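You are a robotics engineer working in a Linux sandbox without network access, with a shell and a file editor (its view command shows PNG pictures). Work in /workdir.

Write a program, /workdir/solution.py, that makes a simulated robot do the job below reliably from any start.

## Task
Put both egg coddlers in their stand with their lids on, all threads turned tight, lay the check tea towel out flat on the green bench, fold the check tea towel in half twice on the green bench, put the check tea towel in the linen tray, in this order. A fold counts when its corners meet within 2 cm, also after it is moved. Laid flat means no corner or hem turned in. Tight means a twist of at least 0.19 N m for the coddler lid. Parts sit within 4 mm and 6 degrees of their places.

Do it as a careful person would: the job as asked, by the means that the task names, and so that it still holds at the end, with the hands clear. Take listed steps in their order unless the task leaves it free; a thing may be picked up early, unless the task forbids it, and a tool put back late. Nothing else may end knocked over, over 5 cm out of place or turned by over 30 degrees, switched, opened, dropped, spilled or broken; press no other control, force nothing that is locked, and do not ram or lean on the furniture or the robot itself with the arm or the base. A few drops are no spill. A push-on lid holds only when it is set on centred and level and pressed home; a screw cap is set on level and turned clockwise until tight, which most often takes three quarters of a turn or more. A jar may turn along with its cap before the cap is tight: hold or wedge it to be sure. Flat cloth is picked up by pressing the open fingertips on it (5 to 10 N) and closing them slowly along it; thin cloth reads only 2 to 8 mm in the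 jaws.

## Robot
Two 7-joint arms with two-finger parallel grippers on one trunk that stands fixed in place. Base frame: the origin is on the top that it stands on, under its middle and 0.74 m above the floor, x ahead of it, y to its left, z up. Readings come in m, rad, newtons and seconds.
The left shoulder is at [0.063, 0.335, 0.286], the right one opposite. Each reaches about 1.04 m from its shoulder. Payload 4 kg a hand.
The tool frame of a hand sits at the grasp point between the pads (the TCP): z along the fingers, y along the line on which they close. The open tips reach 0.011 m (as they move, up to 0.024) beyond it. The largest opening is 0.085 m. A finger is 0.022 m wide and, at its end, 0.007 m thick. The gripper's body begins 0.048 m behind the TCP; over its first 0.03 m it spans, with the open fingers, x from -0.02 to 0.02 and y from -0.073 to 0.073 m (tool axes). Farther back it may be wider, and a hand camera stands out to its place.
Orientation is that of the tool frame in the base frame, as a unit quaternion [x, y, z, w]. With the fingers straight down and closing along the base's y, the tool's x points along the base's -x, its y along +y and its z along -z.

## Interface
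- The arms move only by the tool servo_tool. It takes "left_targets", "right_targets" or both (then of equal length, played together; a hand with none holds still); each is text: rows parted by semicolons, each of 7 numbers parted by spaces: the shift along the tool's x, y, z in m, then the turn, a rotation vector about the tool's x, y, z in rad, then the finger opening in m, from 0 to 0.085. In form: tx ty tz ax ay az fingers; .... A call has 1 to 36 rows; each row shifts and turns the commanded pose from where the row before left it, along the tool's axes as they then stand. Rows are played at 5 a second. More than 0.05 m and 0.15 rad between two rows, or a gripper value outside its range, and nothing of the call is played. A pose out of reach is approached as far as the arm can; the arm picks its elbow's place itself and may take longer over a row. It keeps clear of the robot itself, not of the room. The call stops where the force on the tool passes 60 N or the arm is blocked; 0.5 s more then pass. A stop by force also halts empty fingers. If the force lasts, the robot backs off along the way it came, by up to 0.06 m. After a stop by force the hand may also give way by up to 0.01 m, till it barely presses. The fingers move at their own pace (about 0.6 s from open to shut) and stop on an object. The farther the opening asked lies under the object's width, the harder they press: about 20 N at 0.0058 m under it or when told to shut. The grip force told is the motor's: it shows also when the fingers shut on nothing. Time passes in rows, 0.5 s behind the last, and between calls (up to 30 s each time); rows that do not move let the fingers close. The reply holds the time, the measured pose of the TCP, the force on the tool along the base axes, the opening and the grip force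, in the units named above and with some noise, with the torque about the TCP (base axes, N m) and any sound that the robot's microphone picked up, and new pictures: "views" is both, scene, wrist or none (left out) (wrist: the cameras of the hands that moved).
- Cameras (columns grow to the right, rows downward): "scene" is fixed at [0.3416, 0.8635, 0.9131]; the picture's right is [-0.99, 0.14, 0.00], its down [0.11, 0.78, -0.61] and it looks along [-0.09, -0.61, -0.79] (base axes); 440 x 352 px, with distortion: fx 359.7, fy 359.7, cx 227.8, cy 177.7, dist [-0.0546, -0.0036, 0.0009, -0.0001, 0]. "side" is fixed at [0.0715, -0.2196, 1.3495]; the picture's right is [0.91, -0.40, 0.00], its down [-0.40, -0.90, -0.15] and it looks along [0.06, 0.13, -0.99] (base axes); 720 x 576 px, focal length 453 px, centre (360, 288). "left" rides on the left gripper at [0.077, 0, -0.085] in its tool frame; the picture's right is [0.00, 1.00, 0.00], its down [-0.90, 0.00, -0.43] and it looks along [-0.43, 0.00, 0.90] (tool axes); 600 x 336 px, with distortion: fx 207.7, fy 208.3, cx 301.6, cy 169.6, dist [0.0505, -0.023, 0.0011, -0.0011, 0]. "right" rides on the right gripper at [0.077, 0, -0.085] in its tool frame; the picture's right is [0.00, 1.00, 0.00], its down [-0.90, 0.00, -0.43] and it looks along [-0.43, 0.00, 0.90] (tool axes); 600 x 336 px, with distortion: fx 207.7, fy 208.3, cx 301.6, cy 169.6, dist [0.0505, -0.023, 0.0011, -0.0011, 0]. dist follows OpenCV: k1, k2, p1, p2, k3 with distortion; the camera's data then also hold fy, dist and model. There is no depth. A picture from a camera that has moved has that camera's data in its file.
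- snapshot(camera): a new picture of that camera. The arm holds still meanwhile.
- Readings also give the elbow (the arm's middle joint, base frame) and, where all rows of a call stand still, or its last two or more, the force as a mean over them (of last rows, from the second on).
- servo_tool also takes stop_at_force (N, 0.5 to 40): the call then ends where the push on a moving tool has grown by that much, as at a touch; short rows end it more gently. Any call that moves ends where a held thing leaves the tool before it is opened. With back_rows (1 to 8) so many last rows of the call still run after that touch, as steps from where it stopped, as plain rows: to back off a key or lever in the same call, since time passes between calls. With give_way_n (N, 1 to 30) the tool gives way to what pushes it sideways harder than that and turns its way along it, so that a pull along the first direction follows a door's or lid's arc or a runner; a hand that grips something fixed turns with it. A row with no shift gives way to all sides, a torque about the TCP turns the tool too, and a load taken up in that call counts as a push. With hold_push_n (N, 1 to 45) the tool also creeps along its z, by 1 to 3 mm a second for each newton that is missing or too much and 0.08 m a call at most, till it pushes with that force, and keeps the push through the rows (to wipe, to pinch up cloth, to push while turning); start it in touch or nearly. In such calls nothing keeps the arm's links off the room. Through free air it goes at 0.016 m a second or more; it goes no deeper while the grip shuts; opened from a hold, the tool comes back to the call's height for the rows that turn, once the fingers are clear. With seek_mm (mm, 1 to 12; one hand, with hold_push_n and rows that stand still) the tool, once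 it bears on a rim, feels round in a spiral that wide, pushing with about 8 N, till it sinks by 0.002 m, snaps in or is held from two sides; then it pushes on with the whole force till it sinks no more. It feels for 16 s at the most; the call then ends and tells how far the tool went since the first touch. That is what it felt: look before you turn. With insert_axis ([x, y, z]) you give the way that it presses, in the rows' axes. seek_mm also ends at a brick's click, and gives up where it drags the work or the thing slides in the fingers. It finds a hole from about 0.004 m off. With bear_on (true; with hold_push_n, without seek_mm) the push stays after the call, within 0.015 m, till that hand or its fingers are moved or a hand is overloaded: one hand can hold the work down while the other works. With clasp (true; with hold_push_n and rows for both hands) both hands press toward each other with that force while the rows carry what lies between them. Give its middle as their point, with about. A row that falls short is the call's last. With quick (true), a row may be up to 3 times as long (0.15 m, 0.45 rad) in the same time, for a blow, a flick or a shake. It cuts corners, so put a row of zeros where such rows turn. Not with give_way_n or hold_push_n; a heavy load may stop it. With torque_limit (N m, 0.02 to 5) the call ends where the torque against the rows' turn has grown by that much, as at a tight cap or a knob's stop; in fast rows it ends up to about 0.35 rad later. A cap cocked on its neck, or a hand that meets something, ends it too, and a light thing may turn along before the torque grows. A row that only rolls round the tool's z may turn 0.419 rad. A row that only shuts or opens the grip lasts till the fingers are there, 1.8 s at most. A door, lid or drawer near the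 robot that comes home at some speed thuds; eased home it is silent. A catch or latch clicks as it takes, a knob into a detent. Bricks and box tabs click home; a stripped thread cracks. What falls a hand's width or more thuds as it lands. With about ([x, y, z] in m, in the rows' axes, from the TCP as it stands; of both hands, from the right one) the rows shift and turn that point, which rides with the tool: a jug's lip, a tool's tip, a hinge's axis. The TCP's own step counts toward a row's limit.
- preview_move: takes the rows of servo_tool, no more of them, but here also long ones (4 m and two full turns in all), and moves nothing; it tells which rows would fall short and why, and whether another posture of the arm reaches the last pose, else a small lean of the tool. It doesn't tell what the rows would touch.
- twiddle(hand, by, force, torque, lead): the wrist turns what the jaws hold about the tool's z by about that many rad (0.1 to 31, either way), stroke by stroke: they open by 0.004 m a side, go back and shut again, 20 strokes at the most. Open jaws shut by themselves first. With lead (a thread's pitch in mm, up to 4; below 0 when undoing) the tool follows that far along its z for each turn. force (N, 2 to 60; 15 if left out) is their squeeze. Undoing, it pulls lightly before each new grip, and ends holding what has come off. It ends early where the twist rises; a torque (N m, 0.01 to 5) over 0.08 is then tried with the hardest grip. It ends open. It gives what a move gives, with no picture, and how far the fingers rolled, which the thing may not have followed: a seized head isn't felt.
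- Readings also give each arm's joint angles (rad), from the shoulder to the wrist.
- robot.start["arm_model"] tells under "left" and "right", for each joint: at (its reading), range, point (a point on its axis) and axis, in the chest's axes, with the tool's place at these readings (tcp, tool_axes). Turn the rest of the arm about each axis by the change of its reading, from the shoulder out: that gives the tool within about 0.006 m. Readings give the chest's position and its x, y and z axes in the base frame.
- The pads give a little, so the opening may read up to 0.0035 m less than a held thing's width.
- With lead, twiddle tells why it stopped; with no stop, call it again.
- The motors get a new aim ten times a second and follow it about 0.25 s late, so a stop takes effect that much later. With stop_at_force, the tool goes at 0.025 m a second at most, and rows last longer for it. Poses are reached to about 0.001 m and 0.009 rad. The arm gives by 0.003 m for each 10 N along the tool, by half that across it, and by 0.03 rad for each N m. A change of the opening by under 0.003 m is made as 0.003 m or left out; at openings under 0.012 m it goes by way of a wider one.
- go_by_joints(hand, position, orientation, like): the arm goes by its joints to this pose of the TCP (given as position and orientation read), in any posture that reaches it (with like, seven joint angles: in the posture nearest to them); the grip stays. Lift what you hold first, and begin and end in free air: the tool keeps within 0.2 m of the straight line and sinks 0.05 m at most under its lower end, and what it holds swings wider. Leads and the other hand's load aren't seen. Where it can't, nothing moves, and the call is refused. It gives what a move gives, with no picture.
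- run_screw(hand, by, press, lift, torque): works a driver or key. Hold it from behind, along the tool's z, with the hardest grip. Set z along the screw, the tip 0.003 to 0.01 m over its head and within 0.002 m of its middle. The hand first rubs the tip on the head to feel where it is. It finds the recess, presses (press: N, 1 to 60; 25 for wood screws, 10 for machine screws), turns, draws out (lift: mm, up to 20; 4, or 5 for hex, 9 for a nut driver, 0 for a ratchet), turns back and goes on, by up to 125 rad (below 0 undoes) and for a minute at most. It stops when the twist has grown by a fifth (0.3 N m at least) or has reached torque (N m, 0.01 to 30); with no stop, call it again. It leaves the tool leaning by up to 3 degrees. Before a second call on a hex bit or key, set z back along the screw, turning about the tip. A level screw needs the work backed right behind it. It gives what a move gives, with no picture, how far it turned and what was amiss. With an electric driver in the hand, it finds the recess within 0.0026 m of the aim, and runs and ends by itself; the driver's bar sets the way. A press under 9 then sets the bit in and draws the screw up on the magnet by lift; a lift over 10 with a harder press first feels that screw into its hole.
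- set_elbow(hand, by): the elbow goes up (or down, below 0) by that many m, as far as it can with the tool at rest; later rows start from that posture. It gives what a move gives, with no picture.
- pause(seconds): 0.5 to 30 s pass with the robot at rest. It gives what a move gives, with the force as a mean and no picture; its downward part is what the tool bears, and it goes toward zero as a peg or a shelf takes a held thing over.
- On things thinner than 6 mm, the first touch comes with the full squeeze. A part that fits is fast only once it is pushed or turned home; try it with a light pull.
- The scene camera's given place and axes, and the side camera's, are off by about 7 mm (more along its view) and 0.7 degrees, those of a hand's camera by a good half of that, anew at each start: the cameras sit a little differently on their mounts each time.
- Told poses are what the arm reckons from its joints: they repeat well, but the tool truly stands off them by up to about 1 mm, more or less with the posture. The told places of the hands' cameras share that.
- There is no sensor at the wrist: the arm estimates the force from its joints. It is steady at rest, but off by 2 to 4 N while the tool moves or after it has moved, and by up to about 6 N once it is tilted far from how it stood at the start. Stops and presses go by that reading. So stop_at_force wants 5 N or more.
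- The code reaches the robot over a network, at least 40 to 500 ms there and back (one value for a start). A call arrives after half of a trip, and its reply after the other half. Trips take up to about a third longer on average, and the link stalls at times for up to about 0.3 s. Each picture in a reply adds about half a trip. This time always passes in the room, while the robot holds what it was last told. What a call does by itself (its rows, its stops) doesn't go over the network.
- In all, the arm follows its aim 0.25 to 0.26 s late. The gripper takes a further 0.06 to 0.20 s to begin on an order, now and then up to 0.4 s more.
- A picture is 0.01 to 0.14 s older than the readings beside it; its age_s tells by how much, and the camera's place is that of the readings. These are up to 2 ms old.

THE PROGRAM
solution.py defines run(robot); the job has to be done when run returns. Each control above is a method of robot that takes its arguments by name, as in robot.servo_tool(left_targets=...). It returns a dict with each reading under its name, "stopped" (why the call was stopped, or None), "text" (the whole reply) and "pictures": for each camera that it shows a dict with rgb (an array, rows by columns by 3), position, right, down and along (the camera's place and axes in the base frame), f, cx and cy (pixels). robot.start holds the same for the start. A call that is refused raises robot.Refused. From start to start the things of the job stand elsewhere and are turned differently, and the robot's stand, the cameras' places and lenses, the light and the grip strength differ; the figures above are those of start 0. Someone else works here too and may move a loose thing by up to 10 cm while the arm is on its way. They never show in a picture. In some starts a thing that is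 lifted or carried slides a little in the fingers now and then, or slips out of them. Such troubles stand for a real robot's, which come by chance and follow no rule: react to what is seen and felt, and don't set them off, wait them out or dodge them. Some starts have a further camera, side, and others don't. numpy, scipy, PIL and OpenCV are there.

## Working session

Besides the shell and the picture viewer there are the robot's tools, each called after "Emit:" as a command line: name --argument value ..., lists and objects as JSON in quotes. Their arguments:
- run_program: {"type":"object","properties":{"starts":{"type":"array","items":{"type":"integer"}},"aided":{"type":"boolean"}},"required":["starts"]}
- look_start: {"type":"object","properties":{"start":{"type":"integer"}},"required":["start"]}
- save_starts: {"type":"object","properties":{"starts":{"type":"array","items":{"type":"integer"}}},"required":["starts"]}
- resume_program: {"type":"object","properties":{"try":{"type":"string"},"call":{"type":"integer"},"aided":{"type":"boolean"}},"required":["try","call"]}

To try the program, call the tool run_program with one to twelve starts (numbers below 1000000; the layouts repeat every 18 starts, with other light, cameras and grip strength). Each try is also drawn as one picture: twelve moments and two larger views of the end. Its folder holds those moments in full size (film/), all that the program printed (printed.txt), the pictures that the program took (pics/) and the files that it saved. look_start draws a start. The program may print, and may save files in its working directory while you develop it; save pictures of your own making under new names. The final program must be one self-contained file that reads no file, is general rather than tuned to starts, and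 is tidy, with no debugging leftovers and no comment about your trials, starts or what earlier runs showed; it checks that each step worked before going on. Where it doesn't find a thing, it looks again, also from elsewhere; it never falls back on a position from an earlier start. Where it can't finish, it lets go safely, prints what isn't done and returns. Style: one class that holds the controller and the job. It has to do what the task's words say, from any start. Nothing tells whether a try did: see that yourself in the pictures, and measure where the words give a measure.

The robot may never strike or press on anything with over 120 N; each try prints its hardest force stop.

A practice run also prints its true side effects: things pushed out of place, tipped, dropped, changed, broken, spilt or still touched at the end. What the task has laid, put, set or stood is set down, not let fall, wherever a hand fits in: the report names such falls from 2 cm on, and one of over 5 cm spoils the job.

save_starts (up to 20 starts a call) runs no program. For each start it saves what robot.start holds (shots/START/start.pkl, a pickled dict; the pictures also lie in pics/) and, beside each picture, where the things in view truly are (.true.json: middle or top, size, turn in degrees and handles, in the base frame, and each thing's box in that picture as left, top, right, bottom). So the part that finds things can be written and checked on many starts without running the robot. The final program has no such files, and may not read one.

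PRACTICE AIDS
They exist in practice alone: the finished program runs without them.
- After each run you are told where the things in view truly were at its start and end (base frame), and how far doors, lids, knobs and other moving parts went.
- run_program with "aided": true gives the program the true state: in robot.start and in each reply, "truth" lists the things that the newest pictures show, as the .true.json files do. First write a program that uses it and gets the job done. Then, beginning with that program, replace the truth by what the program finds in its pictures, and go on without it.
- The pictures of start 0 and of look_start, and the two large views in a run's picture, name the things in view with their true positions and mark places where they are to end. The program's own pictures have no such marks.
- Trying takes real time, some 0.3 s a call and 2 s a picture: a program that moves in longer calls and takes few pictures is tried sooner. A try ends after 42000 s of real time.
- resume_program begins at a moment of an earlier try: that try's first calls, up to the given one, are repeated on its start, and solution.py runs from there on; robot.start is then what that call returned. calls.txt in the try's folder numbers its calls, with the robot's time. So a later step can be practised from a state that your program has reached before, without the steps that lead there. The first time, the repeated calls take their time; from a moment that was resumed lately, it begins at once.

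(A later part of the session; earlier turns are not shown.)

```bash
cd /workdir; cat src/00_head.py src/10_motion.py src/20_camera.py
```

```text
"""Close two egg coddlers and stand them in their stand; spread, fold and stow a tea towel.

A pose is the vector (x, y, z, yaw, tilt, roll). The hand camera sits on the side that yaw points to;
a positive tilt swings the fingers from straight down toward that side, a positive roll to its left.
"""
from contextlib import suppress

import cv2
import numpy as np
from scipy import ndimage, optimize
from scipy.spatial.transform import Rotation

HANDS = ("left", "right")
OPEN = 0.085
TO_WRIST = 0.31
SHOULDER = 0.286
MAST = ((0.0, 0.0, 0.025, 2.0), (0.0, 0.0, 0.055, 0.12))   # upright cylinders: x, y, radius, top

BENCH_DEPTH = 0.68
FAR = 1500                          # pixels this far out stand for what a camera cannot show
CELL = 0.004                        # grain of the maps of the bench
SURVEY = (((0.32, 0.14, 0.33, -1.57, 0.2), (0.4, 0.3, 0.33, 0, 0.15), (0.3, 0.3, 0.33, 1.57, 0.3),
           (0.24, 0.54, 0.33, 1.57, 0.15)),
          ((0.12, 0.62, 0.25, 1.57, 0), (0.42, 0.5, 0.25, 0, 0.1), (0.42, 0.1, 0.25, 0, 0.1)),
          ((0.3, 0.5, 0.22, 0.8, -0.1), (0.28, 0.12, 0.22, -0.8, -0.1), (0.36, -0.12, 0.3, -1.57, 0.3)))

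WELL, WELL_FLOOR = 0.036, 0.012     # a well's distance from the stand's middle, and its floor
LID_RESTS = 0.0525                  # height of a lid's lower edge while it rests loose on a jar
SEATED = 0.0897                     # the TCP is below this while it presses on a lid that is home
FEEL = 0.003 * np.array([(0, 0), (1, 0), (-1, 0), (0, 1), (0, -1)])   # where to feel for the way past a rim
SWEEP = 5.4                         # turn of one screwing stroke
BULK = {"jar": [(0.027, 0.058)], "lid": [(0.029, 0.013), (0.012, 0.035)],
        "coddler": [(0.029, 0.063), (0.012, 0.085)]}                      # radius and top
GRIPS = {"jar": (0.053, 0.028), "lid": (0.0236, 0.0155), "coddler": (0.0236, 0.065)}   # width, height of tips

LONG, SHORT = 0.432, 0.314          # the towel's sides
PITCH = 0.048                       # size of its checks
FINE = 0.002                        # grain of the map of the towel
TIP = 0.026                         # height of the TCP while the fingertips stand on cloth
BITE = 0.031                        # how far from a hem it is pinched
SKEW, JUT = 0.31, 0.049             # folded once, it lies this much askew, a corner this far over the bench's edge
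SLANT = 1.2                         # roll of a hand that takes a jutting corner
NIP = 0.05                          # opening of that hand
TRAY = np.array([0.1375, 0.1075])   # half of the tray's length and width


def wrap(angle):
    return (angle + np.pi) % (2 * np.pi) - np.pi


def heading(angle):
    return np.stack([np.cos(angle), np.sin(angle)], -1)


def bearing(vector):
    return np.arctan2(vector[..., 1], vector[..., 0])


def norm(vector):
    return np.linalg.norm(vector, axis=-1)


def unit(vector):
    return vector / norm(vector)[..., None]


def tool_axes(pose):
    """The tool's x, y and z as the columns of a matrix, for one pose or an array of them."""
    c, s = np.cos(pose[..., 3]), np.sin(pose[..., 3])
    ct, st = np.cos(pose[..., 4]), np.sin(pose[..., 4])
    x, y, z = (np.stack(axis, -1) for axis in ((ct * c, ct * s, st), (s, -c, 0 * c), (st * c, st * s, -ct)))
    cr, sr = np.cos(pose[..., 5:]), np.sin(pose[..., 5:])
    return np.stack([x, cr * y + sr * z, cr * z - sr * y], -1)


def stance(place, z=0.0, yaw=0.0, tilt=0.0):
    """The pose, or the poses, at these places."""
    place = np.asarray(place, float)
    return np.stack(np.broadcast_arrays(place[..., 0], place[..., 1], z, yaw, tilt, 0), -1)


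def leftward(vector):
    return vector[..., ::-1] * [-1, 1]


def raised(pose, by):
    return pose + stance((0, 0), by)


def at_height(pose, z):
    pose = np.array(pose, float)
    pose[..., 2] = z
    return pose


def blend(start, end, steps):
    """Evenly spaced states after start, up to end, along the last axis but one."""
    share = np.linspace(0, 1, steps + 1)[1:, None]
    return start[..., None, :] + share * (end - start)[..., None, :]


def tip_reach(gap):
    """How far the fingertips stand beyond the TCP at this opening."""
    return np.interp(gap, [0, 0.035, 0.058, OPEN], [0.027, 0.0255, 0.021, 0.012])


def hand_balls(gap):
    """Balls (x, y, z, radius) in the tool frame that cover the hand; the first two are the tips."""
    tip, half = tip_reach(gap), gap / 2
    pairs = [(0, half + 0.002, tip - 0.008, 0.008), (0, half + 0.005, tip - 0.026, 0.012),
             (0, half + 0.012, -0.035, 0.017), (0, max(half + 0.01, 0.04), -0.065, 0.021),
             (0, 0.015, -0.115, 0.04), (0.085, 0.033, -0.097, 0.022)]
    middle = [(0.08, 0, -0.097, 0.022), (0, 0, -0.07, 0.022)]
    middle += [(0, 0, -back, 0.047) for back in (0.16, 0.21, 0.26, TO_WRIST)]
    return np.array([(x, side * y, z, r) for x, y, z, r in pairs for side in (1, -1)] + middle)


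def cylinder_gap(balls, cylinders):
    """Distances between balls (..., 4) and upright cylinders (n, 4), as (..., n)."""
    across = norm(balls[..., None, :2] - cylinders[:, :2]) - cylinders[:, 2]
    above = balls[..., None, 2] - cylinders[:, 3]
    outside = np.hypot(np.maximum(across, 0), np.maximum(above, 0))
    return outside + np.minimum(np.maximum(across, above), 0) - balls[..., None, 3]


def grid(x0, x1, y0, y1, cell):
    """Places on the bench as a picture: rows run along x and columns along y."""
    return np.stack(np.meshgrid(np.arange(x0, x1, cell), np.arange(y0, y1, cell), indexing="ij"), -1)


def sample(image, pixels):
    return cv2.remap(image, pixels, None, cv2.INTER_LINEAR)


def largest(mask, weights=1):
    """The connected part of a mask that holds the most weight."""
    labels, count = ndimage.label(mask)
    sums = ndimage.sum_labels(mask * weights, labels, np.arange(count + 1))
    return (labels == np.argmax(sums)) & mask


def summit(values):
    """Row and column of the highest value, to a fraction, and that value (0 if it lies on the edge)."""
    row, column = np.unravel_index(np.argmax(values), values.shape)
    if not (0 < row < values.shape[0] - 1 and 0 < column < values.shape[1] - 1):
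        return np.array([row, column], float), 0.0
    lines = np.array([values[row - 1:row + 2, column], values[row, column - 1:column + 2]])
    return [row, column] + lines @ (-0.5, 0, 0.5) / (lines @ (-1, 2, -1) + 1e-9), values[row, column]


def body(*rings, core=(0, 0)):
    """Points of a convex body: level rings (radius, height), drawn out round a core of these half sizes."""
    out = heading((np.arange(32) + 0.5) * np.pi / 16)
    return np.vstack([np.c_[radius * out + np.sign(out) * core, np.full(32, z)] for radius, z in rings])


SHAPES = {"jar": body((0.0268, 0.02), (0.0268, 0.046), (0.0244, 0.0562)),
          "lid": body((0.028, 0.011), (0.0095, 0.0335)),
          "coddler": body((0.0268, 0.02), (0.0268, 0.046), (0.028, 0.061), (0.0095, 0.0835)),
          "stand": body((0.0305, 0.001), (0.0305, 0.0105), core=(0.0405, 0.005)),
          "tray": body((0.013, 0.001), (0.013, 0.027), core=(0.126, 0.095))}
LOOKS = {"jar": ("grey", 0.046), "lid": ("grey", 0.011), "coddler": ("grey", 0.058),
         "stand": ("brown", 0.01), "tray": ("tan", 0.025)}   # the layer that shows a thing, height of its outline


class Job:
    """The controller of the two arms, and the job that they do."""

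    def __init__(self, robot):
        self.robot = robot
        self.now = dict(robot.start)
        self.grip = {hand: OPEN for hand in HANDS}
        chest = np.array(self.now["chest position"])
        self.arms = {}
        for hand in HANDS:
            arm = {key: np.array(value, float) for key, value in robot.start["arm_model"][hand].items()}
            arm["point"] += chest
            arm["tcp"] += chest
            arm["axis"] /= norm(arm["axis"])[:, None]
            arm["tool_axes"] = Rotation.from_matrix(arm["tool_axes"].T).as_matrix()
            self.arms[hand] = arm
        self.base = {hand: self.arms[hand]["point"][0, :2] for hand in HANDS}
        self.mount = {hand: np.zeros(6) for hand in HANDS}
        self.bench = {"back": -0.1, "front": 0.7}
        self.things, self.settled, self.cloth, self.overview = [], [], np.zeros((0, 2)), []
        self.taken = self.towel = self.tray_home = self.folds = None
        self.lane, self.lane_clear, self.misses, self.hems_used = 0.0, False, 0, []
        self.chance = np.random.default_rng(0)

    # ------------------------------------------------------------------ readings and rows

    def call(self, control, **arguments):
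        try:
            reply = getattr(self.robot, control)(**arguments)
        except self.robot.Refused as refusal:
            raise RuntimeError(f"the robot refused {control}: {refusal}") from refusal
        self.now.update(reply)
        return reply

    def pose(self, hand):
        axes = Rotation.from_quat(self.now[hand + "_orientation"]).as_matrix()
        return np.r_[self.now[hand + "_position"], bearing(axes[:, 0]), np.arcsin(axes[2, 0]),
                     np.arctan2(-axes[2, 1], -axes[2, 2])]

    def gap(self, hand):
        return self.now[hand + "_finger_gap"]

    def play(self, paths, grips=None, **options):
        """Play one row for each pose of the hands' paths. Returns why it stopped, or None."""
        texts = {}
        for hand, path in paths.items():
            places = np.vstack([self.now[hand + "_position"], path[:, :3]])
            turns = Rotation.concatenate([Rotation.from_quat(self.now[hand + "_orientation"]),
                                          Rotation.from_matrix(tool_axes(path))])
            back = turns[:-1].inv()
            openings = np.broadcast_to((grips or {}).get(hand, self.grip[hand]), len(path))
            rows = np.c_[back.apply(np.diff(places, axis=0)), (back * turns[1:]).as_rotvec(), openings]
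            texts[hand] = [" ".join(f"{value:.5f}" for value in row) for row in rows]
            self.grip[hand] = float(openings[-1])
        for first in range(0, len(path), 36):
            targets = {hand + "_targets": "; ".join(rows[first:first + 36]) for hand, rows in texts.items()}
            stopped = self.call("servo_tool", **targets, **options)["stopped"]
            if stopped:
                return stopped
        return None

    def roll(self, hand, turns, grips, **options):
        """Rows that stay in place and only roll about the fingers or work them."""
        turns, grips = np.broadcast_arrays(turns, grips)
        self.grip[hand] = float(grips[-1])
        rows = "; ".join(f"0 0 0 0 0 {turn:.4f} {grip:.4f}" for turn, grip in zip(turns, grips))
        return self.call("servo_tool", **{hand + "_targets": rows}, **options)["stopped"]

    def fingers(self, hand, opening):
        self.roll(hand, [0], opening)
        return self.gap(hand)

    def paced(self, corners, step=0.042, ease=False):
        """Rows along the lines through the hands' corners, all hands keeping time."""
        lines = {}
        for hand, way in corners.items():
            lines[hand] = np.vstack([self.pose(hand), way])
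            lines[hand][0, 3] = lines[hand][1, 3] - wrap(lines[hand][1, 3] - lines[hand][0, 3])
        moves = np.stack([np.diff(line, axis=0) for line in lines.values()])
        effort = np.maximum(norm(moves[..., :3]) / step, norm(moves[..., 3:]) / 0.135).max(0)
        clock = np.r_[0, np.cumsum(effort + 1e-6)]
        share = np.linspace(0, 1, int(clock[-1] * (1.5 if ease else 1)) + 2)[1:]
        ticks = clock[-1] * (share ** 2 * (3 - 2 * share) if ease else share)
        return {hand: np.stack([np.interp(ticks, clock, column) for column in line.T], -1)
                for hand, line in lines.items()}

    def move(self, hand, way, grip=None, step=0.042, **options):
        """Go in straight lines through one pose or several. Returns why it stopped, or None."""
        return self.play(self.paced({hand: way}, step), None if grip is None else {hand: grip}, **options)

    def arrives(self, hand, way, **options):
        """Move through free air. False if the hand is stopped or falls short."""
        stopped = self.move(hand, way, **options)
        return not stopped and norm(self.pose(hand)[:3] - np.atleast_2d(way)[-1, :3]) < 0.012

    def go(self, hand, way, **options):
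        if not self.arrives(hand, way, **options):
            raise RuntimeError(f"the {hand} hand did not arrive")

    # ------------------------------------------------------------------ planning

    def chain(self, hand, angles):
        """Joint points, joint axes, TCP and tool axes for a batch of joint angles."""
        arm = self.arms[hand]
        turn, shift = np.tile(np.eye(3), (len(angles), 1, 1)), np.zeros((len(angles), 3))
        points, axes = [], []
        for point, axis, angle in zip(arm["point"], arm["axis"], (angles - arm["at"]).T):
            points.append(turn @ point + shift)
            axes.append(turn @ axis)
            turn = turn @ Rotation.from_rotvec(angle[:, None] * axis).as_matrix()
            shift = points[-1] - turn @ point
        return np.stack(points, 1), np.stack(axes, 1), turn @ arm["tcp"] + shift, turn @ arm["tool_axes"]

    def arm_balls(self, hand, angles, gap):
        """Balls that cover the hand, then the forearm, then the upper arm, in the base frame."""
        points, _, tcp, axes = self.chain(hand, angles)
        local = hand_balls(gap)
        centres = np.concatenate([tcp[:, None] + local[:, :3] @ axes.transpose(0, 2, 1),
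                                  blend(points[:, 5], points[:, 3], 4), blend(points[:, 3], points[:, 1], 5)], 1)
        radii = np.r_[local[:, 3], [0.05] * 9]
        return np.concatenate([centres, np.broadcast_to(radii[:, None], centres.shape[:2] + (1,))], -1)

    def follow(self, hand, paths, angles=None):
        """Joint angles along a batch of paths, as the servo would find them, and what they miss by."""
        angles = np.broadcast_to(self.now[hand + "_joint angles"] if angles is None else angles, (len(paths), 7))
        course, misses, limits = [], [], self.arms[hand]["range"]
        for poses in paths.transpose(1, 0, 2):
            for _ in range(3):
                points, axes, tcp, turned = self.chain(hand, angles)
                twist = Rotation.from_matrix(tool_axes(poses) @ turned.transpose(0, 2, 1)).as_rotvec()
                error = np.c_[poses[:, :3] - tcp, twist]
                slopes = np.concatenate([np.cross(axes, tcp[:, None] - points), axes], -1)
                square = slopes.transpose(0, 2, 1) @ slopes + 1e-4 * np.eye(6)
                ease = np.clip(angles, limits[:, 0] + 0.25, limits[:, 1] - 0.25) - angles
                rest = error[..., None] - slopes.transpose(0, 2, 1) @ ease[..., None]
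                angles = angles + np.clip(ease + (slopes @ np.linalg.solve(square, rest))[..., 0], -0.4, 0.4)
            course.append(angles)
            misses.append(norm(error[:, :3]))
        return np.stack(course, 1), np.stack(misses, 1)

    def slack(self, hand, paths, gap=None, skip=(), angles=None, beside=None):
< truncated lines 307-501 >
...ces = grid(0.1, 0.56, -0.4, 0.6, cell)
        views = [self.from_above(picture, places, 0.012, "light", "warm", "pale") for picture in pictures]
        whole = [cv2.erode(np.uint8(view[0]), np.ones((2 * half + 7,) * 2)) for view in views]
        views = [np.dstack(view[1:]) for view in views]
        on_bench, tracks = self.inside_bench(places) > 0.02, []
        for first, view in enumerate(views):
            matt = cv2.dilate(np.uint8((view[..., 1] > 0.12) & (view[..., 2] > 0.17) & on_bench), np.ones((9, 9)))
            marks = cv2.goodFeaturesToTrack(view[..., 0].copy(), 60, 0.02, 7, mask=whole[first] & matt, blockSize=5)
            for column, row in np.int32([] if marks is None else marks[:, 0]):
                patch = view[row - half:row + half + 1, column - half:column + half + 1]
                track = np.full((len(views), 2), np.nan)
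                for index, other in enumerate(views):
                    reach = half + play
                    if min(row, column) < reach or not whole[index][row, column]:
                        continue
                    window = other[row - reach:row + reach + 1, column - reach:column + reach + 1]
                    match = cv2.matchTemplate(window, patch, cv2.TM_CCOEFF_NORMED)
                    spot, score = summit(match)
                    if score > 0.8:
                        place = np.r_[places[row, column] + (spot - play) * cell, 0.012]
                        track[index] = self.project(pictures[index], place)
                if np.isfinite(track[:, 0]).sum() > 1:
                    tracks.append(track)
        if len(tracks) < 20:
            return False
        found = np.isfinite(tracks)[..., :1]
        tracks = np.where(found, tracks, 100.0)
        spread = np.repeat([0.003, 0.005], 3)

        def misfit(mount):
            self.mount[hand] = mount * spread
            origins, rays = zip(*(self.rays(picture, tracks[:, index]) for index, picture in enumerate(pictures)))
            origins, rays = np.array(origins), np.stack(rays, 1)
            across = (np.eye(3) - rays[..., None] * rays[..., None, :]) * found[..., None]
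            points = np.linalg.solve(across.sum(1), (across @ origins[..., None]).sum(1))[:, None, :, 0]
            misses = (across @ (points - origins)[..., None])[..., 0] / norm(points - origins)[..., None]
            misses = misses[found[..., 0]].ravel() / 0.002
            return np.r_[np.sign(misses) * np.sqrt(np.log1p(misses ** 2)), 2 * mount]

        self.mount[hand] = optimize.least_squares(misfit, np.zeros(6)).x * spread
        return True

    @staticmethod
    def points(thing):
        return Rotation.from_rotvec([0, 0, thing["yaw"]]).apply(SHAPES[thing["kind"]]) + [*thing["at"], thing["z"]]

    def contrast(self, picture, thing, state, offset):
        """How sharply the picture changes from thing to bench at each seen point of its outline."""
        pixels = self.project(picture, self.points(dict(thing, at=state[:2], yaw=state[2])))
        if abs(pixels).max() == FAR:
            return np.zeros(0)
        hull = cv2.convexHull(pixels)[:, 0]
        hull = np.vstack([hull, hull[:1]])
        along = np.r_[0, np.cumsum(norm(np.diff(hull, axis=0)))]
        rim = np.stack([np.interp(np.arange(72) / 72 * along[-1], along, line) for line in hull.T], -1)
        out = (np.roll(rim, -1, 0) - np.roll(rim, 1, 0))[:, ::-1] * [1, -1]
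        sides = np.float32(rim + np.array([-offset, offset])[:, None, None] * out / (norm(out)[:, None] + 1e-9))
        inside, outside = sample(picture[LOOKS[thing["kind"]][0]], sides)
        return (inside - outside)[sample(picture["seen"], sides).min(0) > 0.99]

    def fit(self, thing, pictures):
        """Move a thing's outline to where it fits the pictures best. Returns how well it does, up to 1."""
        free = 3 if thing["kind"] in ("stand", "tray") else 2
        state = np.r_[thing["at"], thing["yaw"]]
        scale = np.array([1, 1, 12])[:free]

        def edges(values, offset):
            return np.concatenate([self.contrast(picture, thing, np.r_[values, state[free:]], offset)
                                   for picture in pictures])

        if thing["kind"] == "tray":
            shifts = np.pad(grid(-0.03, 0.031, -0.03, 0.031, 0.006).reshape(-1, 2), ((0, 0), (0, 1)))
            state = max(state + shifts, key=lambda values: np.sum(edges(values, 4)))
        for offset, step in ((4, 0.006), (1.6, 0.002)):
            simplex = state[:free] + np.vstack([np.zeros(free), step * np.diag(scale)])
            state[:free] = optimize.minimize(lambda values: -np.sum(edges(values, offset)), state[:free],
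                                             method="Nelder-Mead",
                                             options=dict(initial_simplex=simplex, xatol=1e-4, fatol=1)).x
        thing.update(at=state[:2].copy(), yaw=state[2])
        found = edges(state[:free], 2.5)
        return found.sum() / max(len(found), 50)

    # ------------------------------------------------------------------ finding things

    def mosaic(self, pictures, places, z, layer):
        """The mean of a layer over the pictures that show each place, and how many do."""
        seen, values = np.array([self.from_above(picture, places, z, layer) for picture in pictures]).swapaxes(0, 1)
        return (seen * values).sum(0) / np.maximum(seen.sum(0), 1), seen.sum(0)

    def measure_bench(self, pictures):
        places = grid(0.26, 0.7, -0.8, 0.9, CELL)
        pale, count = self.mosaic(pictures, places, 0, "pale")
        bare = (np.hypot(pale, self.mosaic(pictures, places, 0, "warm")[0]) < 0.11) & (count > 0)
        bare = ndimage.binary_opening(bare, np.ones((9, 9)))
        front, ys = places[bare.sum(1) > 60, 0, 0].max() - 0.007, places[0, bare.any(0), 1]
        self.bench = {"back": front - BENCH_DEPTH, "front": front, "right": ys.min() + 0.008, "left": ys.max() - 0.008}

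    def inside_bench(self, places):
        """How far these places lie inside the bench's edges."""
        x, y = places[..., 0], places[..., 1]
        return np.min([x - self.bench["back"], self.bench["front"] - x,
                       y - self.bench["right"], self.bench["left"] - y], axis=0)

    def search(self, kind, pictures, most):
        """Up to this many things of a kind that the pictures may show, each with its score."""
        places = grid(-0.3, 0.7, -0.8, 0.9, CELL)
        layer, z = LOOKS[kind]
        evidence, count = self.mosaic(pictures, places, z, layer)
        known = np.float32((self.inside_bench(places) > 0.005) & (count > 0))
        evidence = np.float32(evidence * known)
        yaws = np.arange(0, np.pi, np.pi / 24) if kind in ("stand", "tray") else [0.0]
        half = int(norm(SHAPES[kind][:, :2]).max() / CELL) + 6
        responses = []
        for yaw in yaws:
            inside = np.zeros((2 * half + 1,) * 2, np.uint8)
            outline = self.points(dict(kind=kind, at=(0, 0), z=0, yaw=yaw))[:, 1::-1] / CELL + half
            cv2.fillConvexPoly(inside, cv2.convexHull(np.int32(outline.round())), 1)
            ring = cv2.dilate(inside, np.ones((9, 9))) - cv2.dilate(inside, np.ones((3, 3)))
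            if kind == "tray":      # only its wall shows for sure
                inside -= cv2.erode(inside, np.ones((9, 9)))
            within, around = (cv2.filter2D(evidence, -1, part / part.sum())
                              / np.maximum(cv2.filter2D(known, -1, part / part.sum()), least)
                              for part, least in ((inside, 0.65), (ring, 0.4)))
            responses.append(within - around)
        response, best_yaw = np.max(responses, axis=0), np.argmax(responses, axis=0)
        found = []
        while len(found) < most and response.max() > 0.12:
            index = np.unravel_index(np.argmax(response), response.shape)
            response[norm(places - places[index]) < 0.04] = 0
            thing = dict(kind=kind, at=places[index], z=0.0, yaw=yaws[best_yaw[index]])
            if kind in ("jar", "coddler") and any(norm(thing["at"] - well) < 0.02 for well in self.wells()):
                thing["z"] = WELL_FLOOR
            self.fit(thing, pictures)
            thing["score"] = self.likeness(thing, pictures)
            found.append(thing)
        return found

    def likeness(self, thing, pictures):
        """High where the outline shows nearly all round. A dark middle is a jar's mouth, and no lid."""
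        state = np.r_[thing["at"], thing["yaw"]]
        edges = np.concatenate([self.contrast(picture, thing, state, 2.5) for picture in pictures])
        if len(edges) < 20:
            return 0.0
        score = (edges.mean() + np.percentile(edges, 25)) / 2 * min(1, len(edges) / 72)
        if thing["kind"] in ("lid", "coddler"):
            top = body((0.012, BULK[thing["kind"]][0][1]), (0.055, 0)).reshape(2, -1, 3) + [*thing["at"], thing["z"]]
            shades = []
            for picture in pictures:
                pixels = self.project(picture, top)
                if sample(picture["seen"], pixels).mean() > 0.85:
                    shades.append(np.diff(np.median(sample(picture["light"], pixels), axis=1))[0])
            score -= 0.5 * max(0, np.mean(shades or [0]) - 0.3)
        return score

    def cloth_map(self, pictures, places):
        """Where the towel lies: the largest pale patch with red marks on it."""
        pale, warm = (self.mosaic(pictures, places, 0.008, layer)[0] for layer in ("pale", "warm"))
        patches = ndimage.binary_opening((pale > 0.08) & (warm < pale + 0.12) & (self.inside_bench(places) > 0.005),
                                         iterations=round(0.012 / (places[1, 0, 0] - places[0, 0, 0])))
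        return ndimage.binary_fill_holes(largest(patches, (pale > 0.15) & (warm > 0.08)))

    def sort_out(self, pictures):
        """Tell from the pictures where the stand, the tray, the towel and the coddlers' parts are."""
        places = grid(-0.3, 0.7, -0.8, 0.9, CELL)
        cloth = self.cloth_map(pictures, places)
        self.cloth = places[::2, ::2][cloth[::2, ::2]]
        self.things = self.settled + [thing for kind in ("tray", "stand")[:1 if self.settled else 2]
                                      for thing in self.search(kind, pictures, 1) if thing["score"] > 0.15]
        guesses = [thing for kind in ("jar", "lid", "coddler") for thing in self.search(kind, pictures, 7)]
        small = []
        for thing in sorted(guesses, key=lambda thing: -thing["score"]):
            if thing["score"] > 0.18 and all(norm(thing["at"] - one["at"]) > 0.045 for one in small + self.settled[1:]):
                small.append(thing)
        self.things += [thing for thing in small if thing["kind"] != "lid"][:2 - len(self.find("coddler"))]
        self.things += [thing for thing in small if thing["kind"] == "lid"][:len(self.find("jar"))]

    def find(self, kind):
        return [thing for thing in self.things if thing["kind"] == kind]

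    def wells(self):
        return [stand["at"] + side * WELL * heading(stand["yaw"]) for stand in self.find("stand") for side in (-1, 1)]

    def all_found(self):
        closed = len(self.find("coddler"))
        return ([len(self.find(kind)) for kind in ("stand", "tray", "jar", "lid")] == [1, 1, 2 - closed, 2 - closed]
                and len(self.cloth) > 0)

    def view_from(self, hand, poses):
        """Pictures from those of the poses that the hand can get to."""
        pictures = []
        for pose in poses:
            if self.travel(hand, np.r_[pose, 0], needed=False):
                pictures.append(self.look(hand))
        return pictures

    def get_ready(self):
        """Bring both arms into their working posture, and calibrate their cameras on the towel."""
        self.overview = []
        for hand in reversed(HANDS):
            self.unwind(hand, self.rest(hand))
            self.overview.append(self.look(hand))
        self.measure_bench(self.overview)
        places = grid(-0.3, 0.7, -0.8, 0.9, CELL)
        cloth = self.cloth_map(self.overview, places)
        middle = places[cloth].mean(0) if cloth.any() else np.array([0.3, 0.0])
        for hand, first in zip(reversed(HANDS), self.overview):
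            outward = bearing(middle - self.base[hand])
            pictures = [first]
            for height in (0.2, 0.25):
                for turn, tilt, aside in ((-1.5, 0.45, 0.03), (0, -0.1, -0.02), (1.5, 0.45, 0.03), (0, 0.7, 0.12)):
                    if self.travel(hand, self.viewpoints(middle, height, outward + turn, tilt, aside), needed=False):
                        pictures.append(self.look(hand))
                if self.calibrate(pictures):
                    break
            if hand == "right":
                self.park(hand)

    @staticmethod
    def viewpoints(place, height, yaw, tilt, short):
        """Poses of about this yaw, best first, whose TCP stays this far short of being above the place."""
        yaws = yaw + np.array([0, 0.3, -0.3, 0.6, -0.6])
        return stance(place - short * heading(yaws), height, yaws, tilt)

    def survey(self):
        """Find everything on the bench, from more and more sides till nothing is missing."""
        self.park("right")
        pictures = [self.look("right")]
        for poses in SURVEY:
            pictures += self.view_from("left", poses)
            self.measure_bench(pictures + self.overview)
            self.sort_out(pictures)
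            if self.all_found():
                return
        raise RuntimeError("some of the things cannot be found")

    def hide(self, picture, things):
        """Count the parts of a picture that show the floor, or these things, as unseen."""
        height, width = picture["seen"].shape
        origin, rays = self.rays(picture, grid(1.5, height, 1.5, width, 4)[..., ::-1])
        inside = self.inside_bench(origin + origin[2] * rays / np.maximum(-rays[..., 2:], 0.01))
        picture["seen"] *= cv2.resize(inside, (width, height)) > -0.006
        hidden = np.zeros((height, width), np.uint8)
        for thing in things:
            hull = cv2.convexHull(self.project(picture, self.points(thing)))
            if abs(hull).max() < FAR:
                cv2.fillConvexPoly(hidden, np.int32(hull), 1)
        picture["seen"] *= 1 - cv2.dilate(hidden, np.ones((7, 7)))

    def locate(self, thing, picture, held=None):
        """Sharpen a thing's place from a close picture. It has to be where it was thought to be."""
        self.hide(picture, [other for other in self.things + [held] if other and other["kind"] in BULK
                            and norm(other["at"] - thing["at"]) > 0.02 and not (self.taken and other is self.taken[0])])
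        seen = dict(thing)
        if self.fit(seen, [picture]) < 0.15 or norm(seen["at"] - thing["at"]) > 0.015:
            self.settled = [] if thing["kind"] == "stand" else self.settled
            raise RuntimeError(f"the {thing['kind']} is not where it was")
        thing.update(seen)
```

```bash
cd /workdir; sed -n 136,263p src/10_motion.py; sed -n 1,72p src/20_camera.py
```

```text
                angles = angles + np.clip(ease + (slopes @ np.linalg.solve(square, rest))[..., 0], -0.4, 0.4)
            course.append(angles)
            misses.append(norm(error[:, :3]))
        return np.stack(course, 1), np.stack(misses, 1)

    def slack(self, hand, paths, gap=None, skip=(), angles=None, beside=None):
        """For each path, the least room (m) that it leaves to joint limits, the robot and the things.

        beside holds the joint angles of the other arm along the paths, if that moves too.
        """
        course, misses = self.follow(hand, paths, angles)
        limits = self.arms[hand]["range"]
        rooms = [0.12 * np.minimum(course - limits[:, 0], limits[:, 1] - course).min(-1),
                 0.12 * (course[..., 3] - 0.35), 0.05 - 10 * misses]
        balls = self.arm_balls(hand, course.reshape(-1, 7), self.grip[hand] if gap is None else gap)
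        balls = balls.reshape(course.shape[:2] + (-1, 4))
        other = HANDS[hand == "left"]
        fixed = np.array(MAST + ((*self.base[other], 0.05, 0.35),))
        rooms.append(cylinder_gap(balls, fixed).min((-1, -2)) - 0.012)
        rooms.append(cylinder_gap(balls[:, :, :-7], np.array([(*self.base[hand], 0.05, 0.35)])).min((-1, -2)) - 0.012)
        rooms.append((balls[..., 0] - balls[..., 3]).min(-1) - self.bench["back"] - 0.01)
        aloft = np.maximum(balls[..., 2] + 0.01, balls[..., 0] - self.bench["front"]) - balls[..., 3]
        rooms.append(aloft[..., 2:].min(-1))
        things = [cylinder for thing in self.things if not any(thing is one for one in skip)
                  for cylinder in self.cylinders(thing)]
        if things:
            rooms.append(2 * cylinder_gap(balls, np.array(things)).min((-1, -2)))
        if beside is None:
            theirs = self.arm_balls(other, np.array([self.now[other + "_joint angles"]]), self.grip[other])[0]
        else:
            theirs = self.arm_balls(other, beside.reshape(-1, 7), gap).reshape(course.shape[:2] + (1, -1, 4))
        apart = norm(balls[..., None, :3] - theirs[..., :3]) - balls[..., None, 3] - theirs[..., 3]
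        rooms = np.array(rooms + [apart.min((-1, -2)) - 0.012])
        if angles is None:      # a tight spot that the arm is in already must not keep it from leaving
            rooms -= np.minimum(rooms[..., :1] - 0.01, 0) * np.linspace(1, 0, rooms.shape[-1])
        return np.min(rooms, axis=(0, 2))

    def twist(self, hand, poses):
        """How far the hand is turned in these poses from the way that its arm points."""
        return wrap(poses[..., 3] - bearing(poses[..., :2] - self.base[hand]))

    def routes(self, hand, start, goals, over, varied=False):
        """Paths from start to the goals: up to the height over, round the arm's base, and down.

        Varied ones, but for the first, swerve to the arm's own side and time their parts by chance.
        """
        start, goals = np.broadcast_arrays(start, goals)
        ends = []
        for pose in (start, goals):
            away = pose[..., :2] - self.base[hand]
            ends.append(np.stack([norm(away), bearing(away), np.maximum(pose[..., 2], over),
                                  self.twist(hand, pose), pose[..., 4], pose[..., 5]], -1))
        share, swerve = np.linspace(0, 1, 17)[:, None], 0
        if varied:
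            amount = np.linspace(0, 1, len(goals))[:, None, None] ** 0.5
            late, early = 0.4 * amount * self.chance.random((2, len(goals), 1, 6))
            swerve = amount * self.chance.random(late.shape) * np.sin(np.pi * share)
            swerve *= (0.08, np.sign(self.base[hand][1]), 0.1, 0, 0, 0)
            share = np.clip((share - late) / (1 - late - early), 0, 1)
        polar = ends[0][..., None, :] + share * (ends[1] - ends[0])[..., None, :] + swerve
        arc = np.concatenate([self.base[hand] + polar[..., :1] * heading(polar[..., 1]), polar[..., 2:]], -1)
        arc[..., 3] += polar[..., 1]
        first, last = arc[..., 0, :], arc[..., -1, :]
        return np.concatenate([blend(at_height(first, start[..., 2]), first, 3), arc[..., 1:, :],
                               blend(last, at_height(last, goals[..., 2]), 5)], -2)

    def pick_route(self, hand, goals, over, gap=None, skip=(), merit=0.0):
        """The best of the routes to several goals that would all do, or None if none is free."""
        start = self.pose(hand)
        paths = self.routes(hand, start, goals, over)
        room = self.slack(hand, paths, gap, skip)
        turning = norm(paths[:, -1, 3:] - paths[:, 0, 3:])
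        best = np.argmax(np.minimum(room, 0.03) + np.where(room > 0, merit - 0.002 * turning, -1))
        return paths[best] if room[best] > 0 else None

    def elbow_up(self, hand, pose):
        """Joint angles that reach a pose with the elbow up."""
        azimuth, sense = bearing(pose[:2] - self.base[hand]), np.sign(self.arms[hand]["axis"][0, 2])
        seed = [sense * azimuth, 0.4, 0, 1.8, 0, 1.0, sense * wrap(pose[3] - azimuth)]
        return self.follow(hand, np.tile(pose, (1, 4, 1)), np.array(seed))[0][0, -1]

    def rest(self, hand):
        return stance(self.base[hand] + [0.32, 0], 0.33, 0, 0.15)

    def unwind(self, hand, pose):
        """Go by the joints to a pose in free air, into the posture with the elbow up."""
        self.call("go_by_joints", hand=hand, position=pose[:3].tolist(), like=self.elbow_up(hand, pose).tolist(),
                  orientation=Rotation.from_matrix(tool_axes(pose)).as_quat().tolist())

    def lift_elbow(self, hand, slump=0.01):
        """Bring an elbow that has swung sideways, and so sunk by more than slump, back up."""
        points = self.chain(hand, np.array([self.now[hand + "_joint angles"]]))[0][0]
        line = (points[5] - points[1]) / norm(points[5] - points[1])
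        out = points[3] - points[1] - line * (line @ (points[3] - points[1]))
        missing = norm(out) * norm(line[:2]) - out[2]
        if missing > slump:
            self.call("set_elbow", hand=hand, by=float(missing) + 0.005)

    def planned(self, hand, plan):
        """The path that plan() gives from here or, failing that, from a fresh posture."""
        self.lift_elbow(hand, 0.07)
        path = plan()
        if path is None:
            here = self.pose(hand)
            away = here[:2] - self.base[hand]
            fresh = stance(self.base[hand] + away * max(1, 0.32 / norm(away)), max(here[2], 0.22), bearing(away))
            self.move(hand, self.routes(hand, here, fresh, 0.22))
            self.unwind(hand, fresh)
            path = plan()
        return path

    def travel(self, hand, goals, grip=None, over=0.2, needed=True):
        """Take the empty hand through the air to one of these poses, the earlier ones preferred."""
        goals = np.atleast_2d(goals)
        if norm(self.pose(hand)[:3] - goals[0, :3]) < 0.005 and abs(wrap(self.pose(hand)[3] - goals[0, 3])) < 0.05:
            return True
        merit = -0.003 * np.arange(len(goals))
        path = self.planned(hand, lambda: self.pick_route(hand, goals, over, grip, merit=merit))
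        there = path is not None and self.arrives(hand, path, grip=grip)
        if needed and not there:
            raise RuntimeError(f"the {hand} hand finds no free way")
        return there

    def park(self, hand):
        side = np.sign(self.base[hand][1])
        self.travel(hand, self.rest(hand) + stance((0, side * 0.05)), grip=OPEN)
        self.lift_elbow(hand)

    # ------------------------------------------------------------------ cameras

    def look(self, hand):
        """A new picture from this hand's camera."""
        picture = dict(self.call("snapshot", camera=hand)["pictures"][hand])
        picture.update(hand=hand, gaps={side: self.gap(side) for side in HANDS},
                       angles={side: np.array([self.now[side + "_joint angles"]]) for side in HANDS})
        return self.develop(picture)

    def develop(self, picture):
        """Add to a picture where the robot does not hide the view, and its colours against the bench's."""
        rgb = picture["rgb"].astype(np.float32)
        height, width = rgb.shape[:2]
        origin, rays = self.rays(picture, grid(1.5, height, 1.5, width, 4)[..., ::-1])
        balls = [self.arm_balls(side, picture["angles"][side], picture["gaps"][side])[0] for side in HANDS]
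        for x, y, radius, top in MAST + tuple((*self.base[side], 0.05, 0.3) for side in HANDS):
            balls.append([(x, y, z, radius + 0.006) for z in np.arange(0.02, min(top, 0.6), radius * 0.8)])
        balls = np.vstack(balls)
        offsets = balls[:, :3] - origin
        reach = norm(offsets) ** 2 - (balls[:, 3] + 0.003) ** 2
        hidden = (rays @ offsets[reach > 0.001].T > np.sqrt(reach[reach > 0.001])).any(-1)
        hidden = np.uint8(cv2.resize(np.float32(hidden), (width, height)) > 0.2)
        dark = np.uint8(cv2.blur(rgb.max(-1), (3, 3)) < 0.45 * np.percentile(rgb[..., 1], 75))
        hidden = cv2.dilate(hidden | dark & cv2.dilate(hidden, np.ones((41, 41))), np.ones((5, 5))) > 0
        level = np.log(cv2.GaussianBlur(rgb, (0, 0), 0.6) + 8)
        tint = level[..., ::2] - level[..., 1:2]
        clear = tint[~hidden][::5]
        green = np.median(clear[clear @ (0.6, 0.4) < np.percentile(clear @ (0.6, 0.4), 12)], axis=0)
        for _ in range(3):
            green = np.median(clear[norm(clear - green) < 0.09], axis=0)
        tint -= green
        pale, warm = tint @ np.float32([0.6, 0.8]), tint @ np.float32([0.8, -0.6])
        picture.update(seen=np.float32(~hidden), light=level[..., 1], pale=pale, warm=warm,
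                       grey=np.clip(pale / 0.2, 0, 1) * np.clip((0.4 - warm) / 0.2, 0, 1),
                       brown=np.clip(warm / 0.7, 0, 1), tan=np.clip((warm - 0.5 * pale) / 0.3, 0, 1))
        return picture

    def camera(self, picture):
        """The camera's place and axes, with the error of its mount taken out."""
        axes = np.array([picture["right"], picture["down"], picture["along"]]).T
        mount = self.mount[picture["hand"]]
        return picture["position"] + axes @ mount[:3], axes @ Rotation.from_rotvec(mount[3:]).as_matrix()

    def project(self, picture, points):
        """Pixels of points in the base frame; far outside the picture for what it cannot show."""
        origin, axes = self.camera(picture)
        local = (points - origin) @ axes
        x, y = np.moveaxis(local[..., :2] / np.maximum(local[..., 2:], 1e-3), -1, 0)
        k1, k2, p1, p2, k3 = picture.get("dist", [0] * 5)
        r2 = np.minimum(x * x + y * y, 2.8)
        bulge = 1 + r2 * (k1 + r2 * (k2 + r2 * k3))
        u = picture["cx"] + picture["f"] * (x * bulge + 2 * p1 * x * y + p2 * (r2 + 2 * x * x))
        v = picture["cy"] + picture.get("fy", picture["f"]) * (y * bulge + p1 * (r2 + 2 * y * y) + 2 * p2 * x * y)
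        return np.clip(np.stack([u, v], -1), -FAR, FAR).astype(np.float32)

    def rays(self, picture, pixels):
        """The camera's place, and the unit directions in which these pixels look."""
        lens = np.array([[picture["f"], 0, picture["cx"]], [0, picture.get("fy", picture["f"]), picture["cy"]],
                         [0, 0, 1]])
        flat = cv2.undistortPoints(np.float64(pixels).reshape(-1, 1, 2), lens, np.float64(picture.get("dist", [0] * 5)))
        origin, axes = self.camera(picture)
        rays = np.c_[flat[:, 0], np.ones(len(flat))] @ axes.T
        return origin, (rays / norm(rays)[:, None]).reshape(pixels.shape[:-1] + (3,))

    def from_above(self, picture, places, z, *layers):
        """Whether each of a grid of places at height z is in view, and the named layers there."""
        pixels = self.project(picture, np.dstack([places, np.full(places.shape[:2], z)]))
        return [sample(picture["seen"], pixels) > 0.99] + [sample(picture[layer], pixels) for layer in layers]

    def calibrate(self, pictures):
        """Find the error of a hand camera's mount from marks that several pictures show. False if they are few."""
        hand, cell, half, play = pictures[0]["hand"], 0.0015, 9, 12
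```

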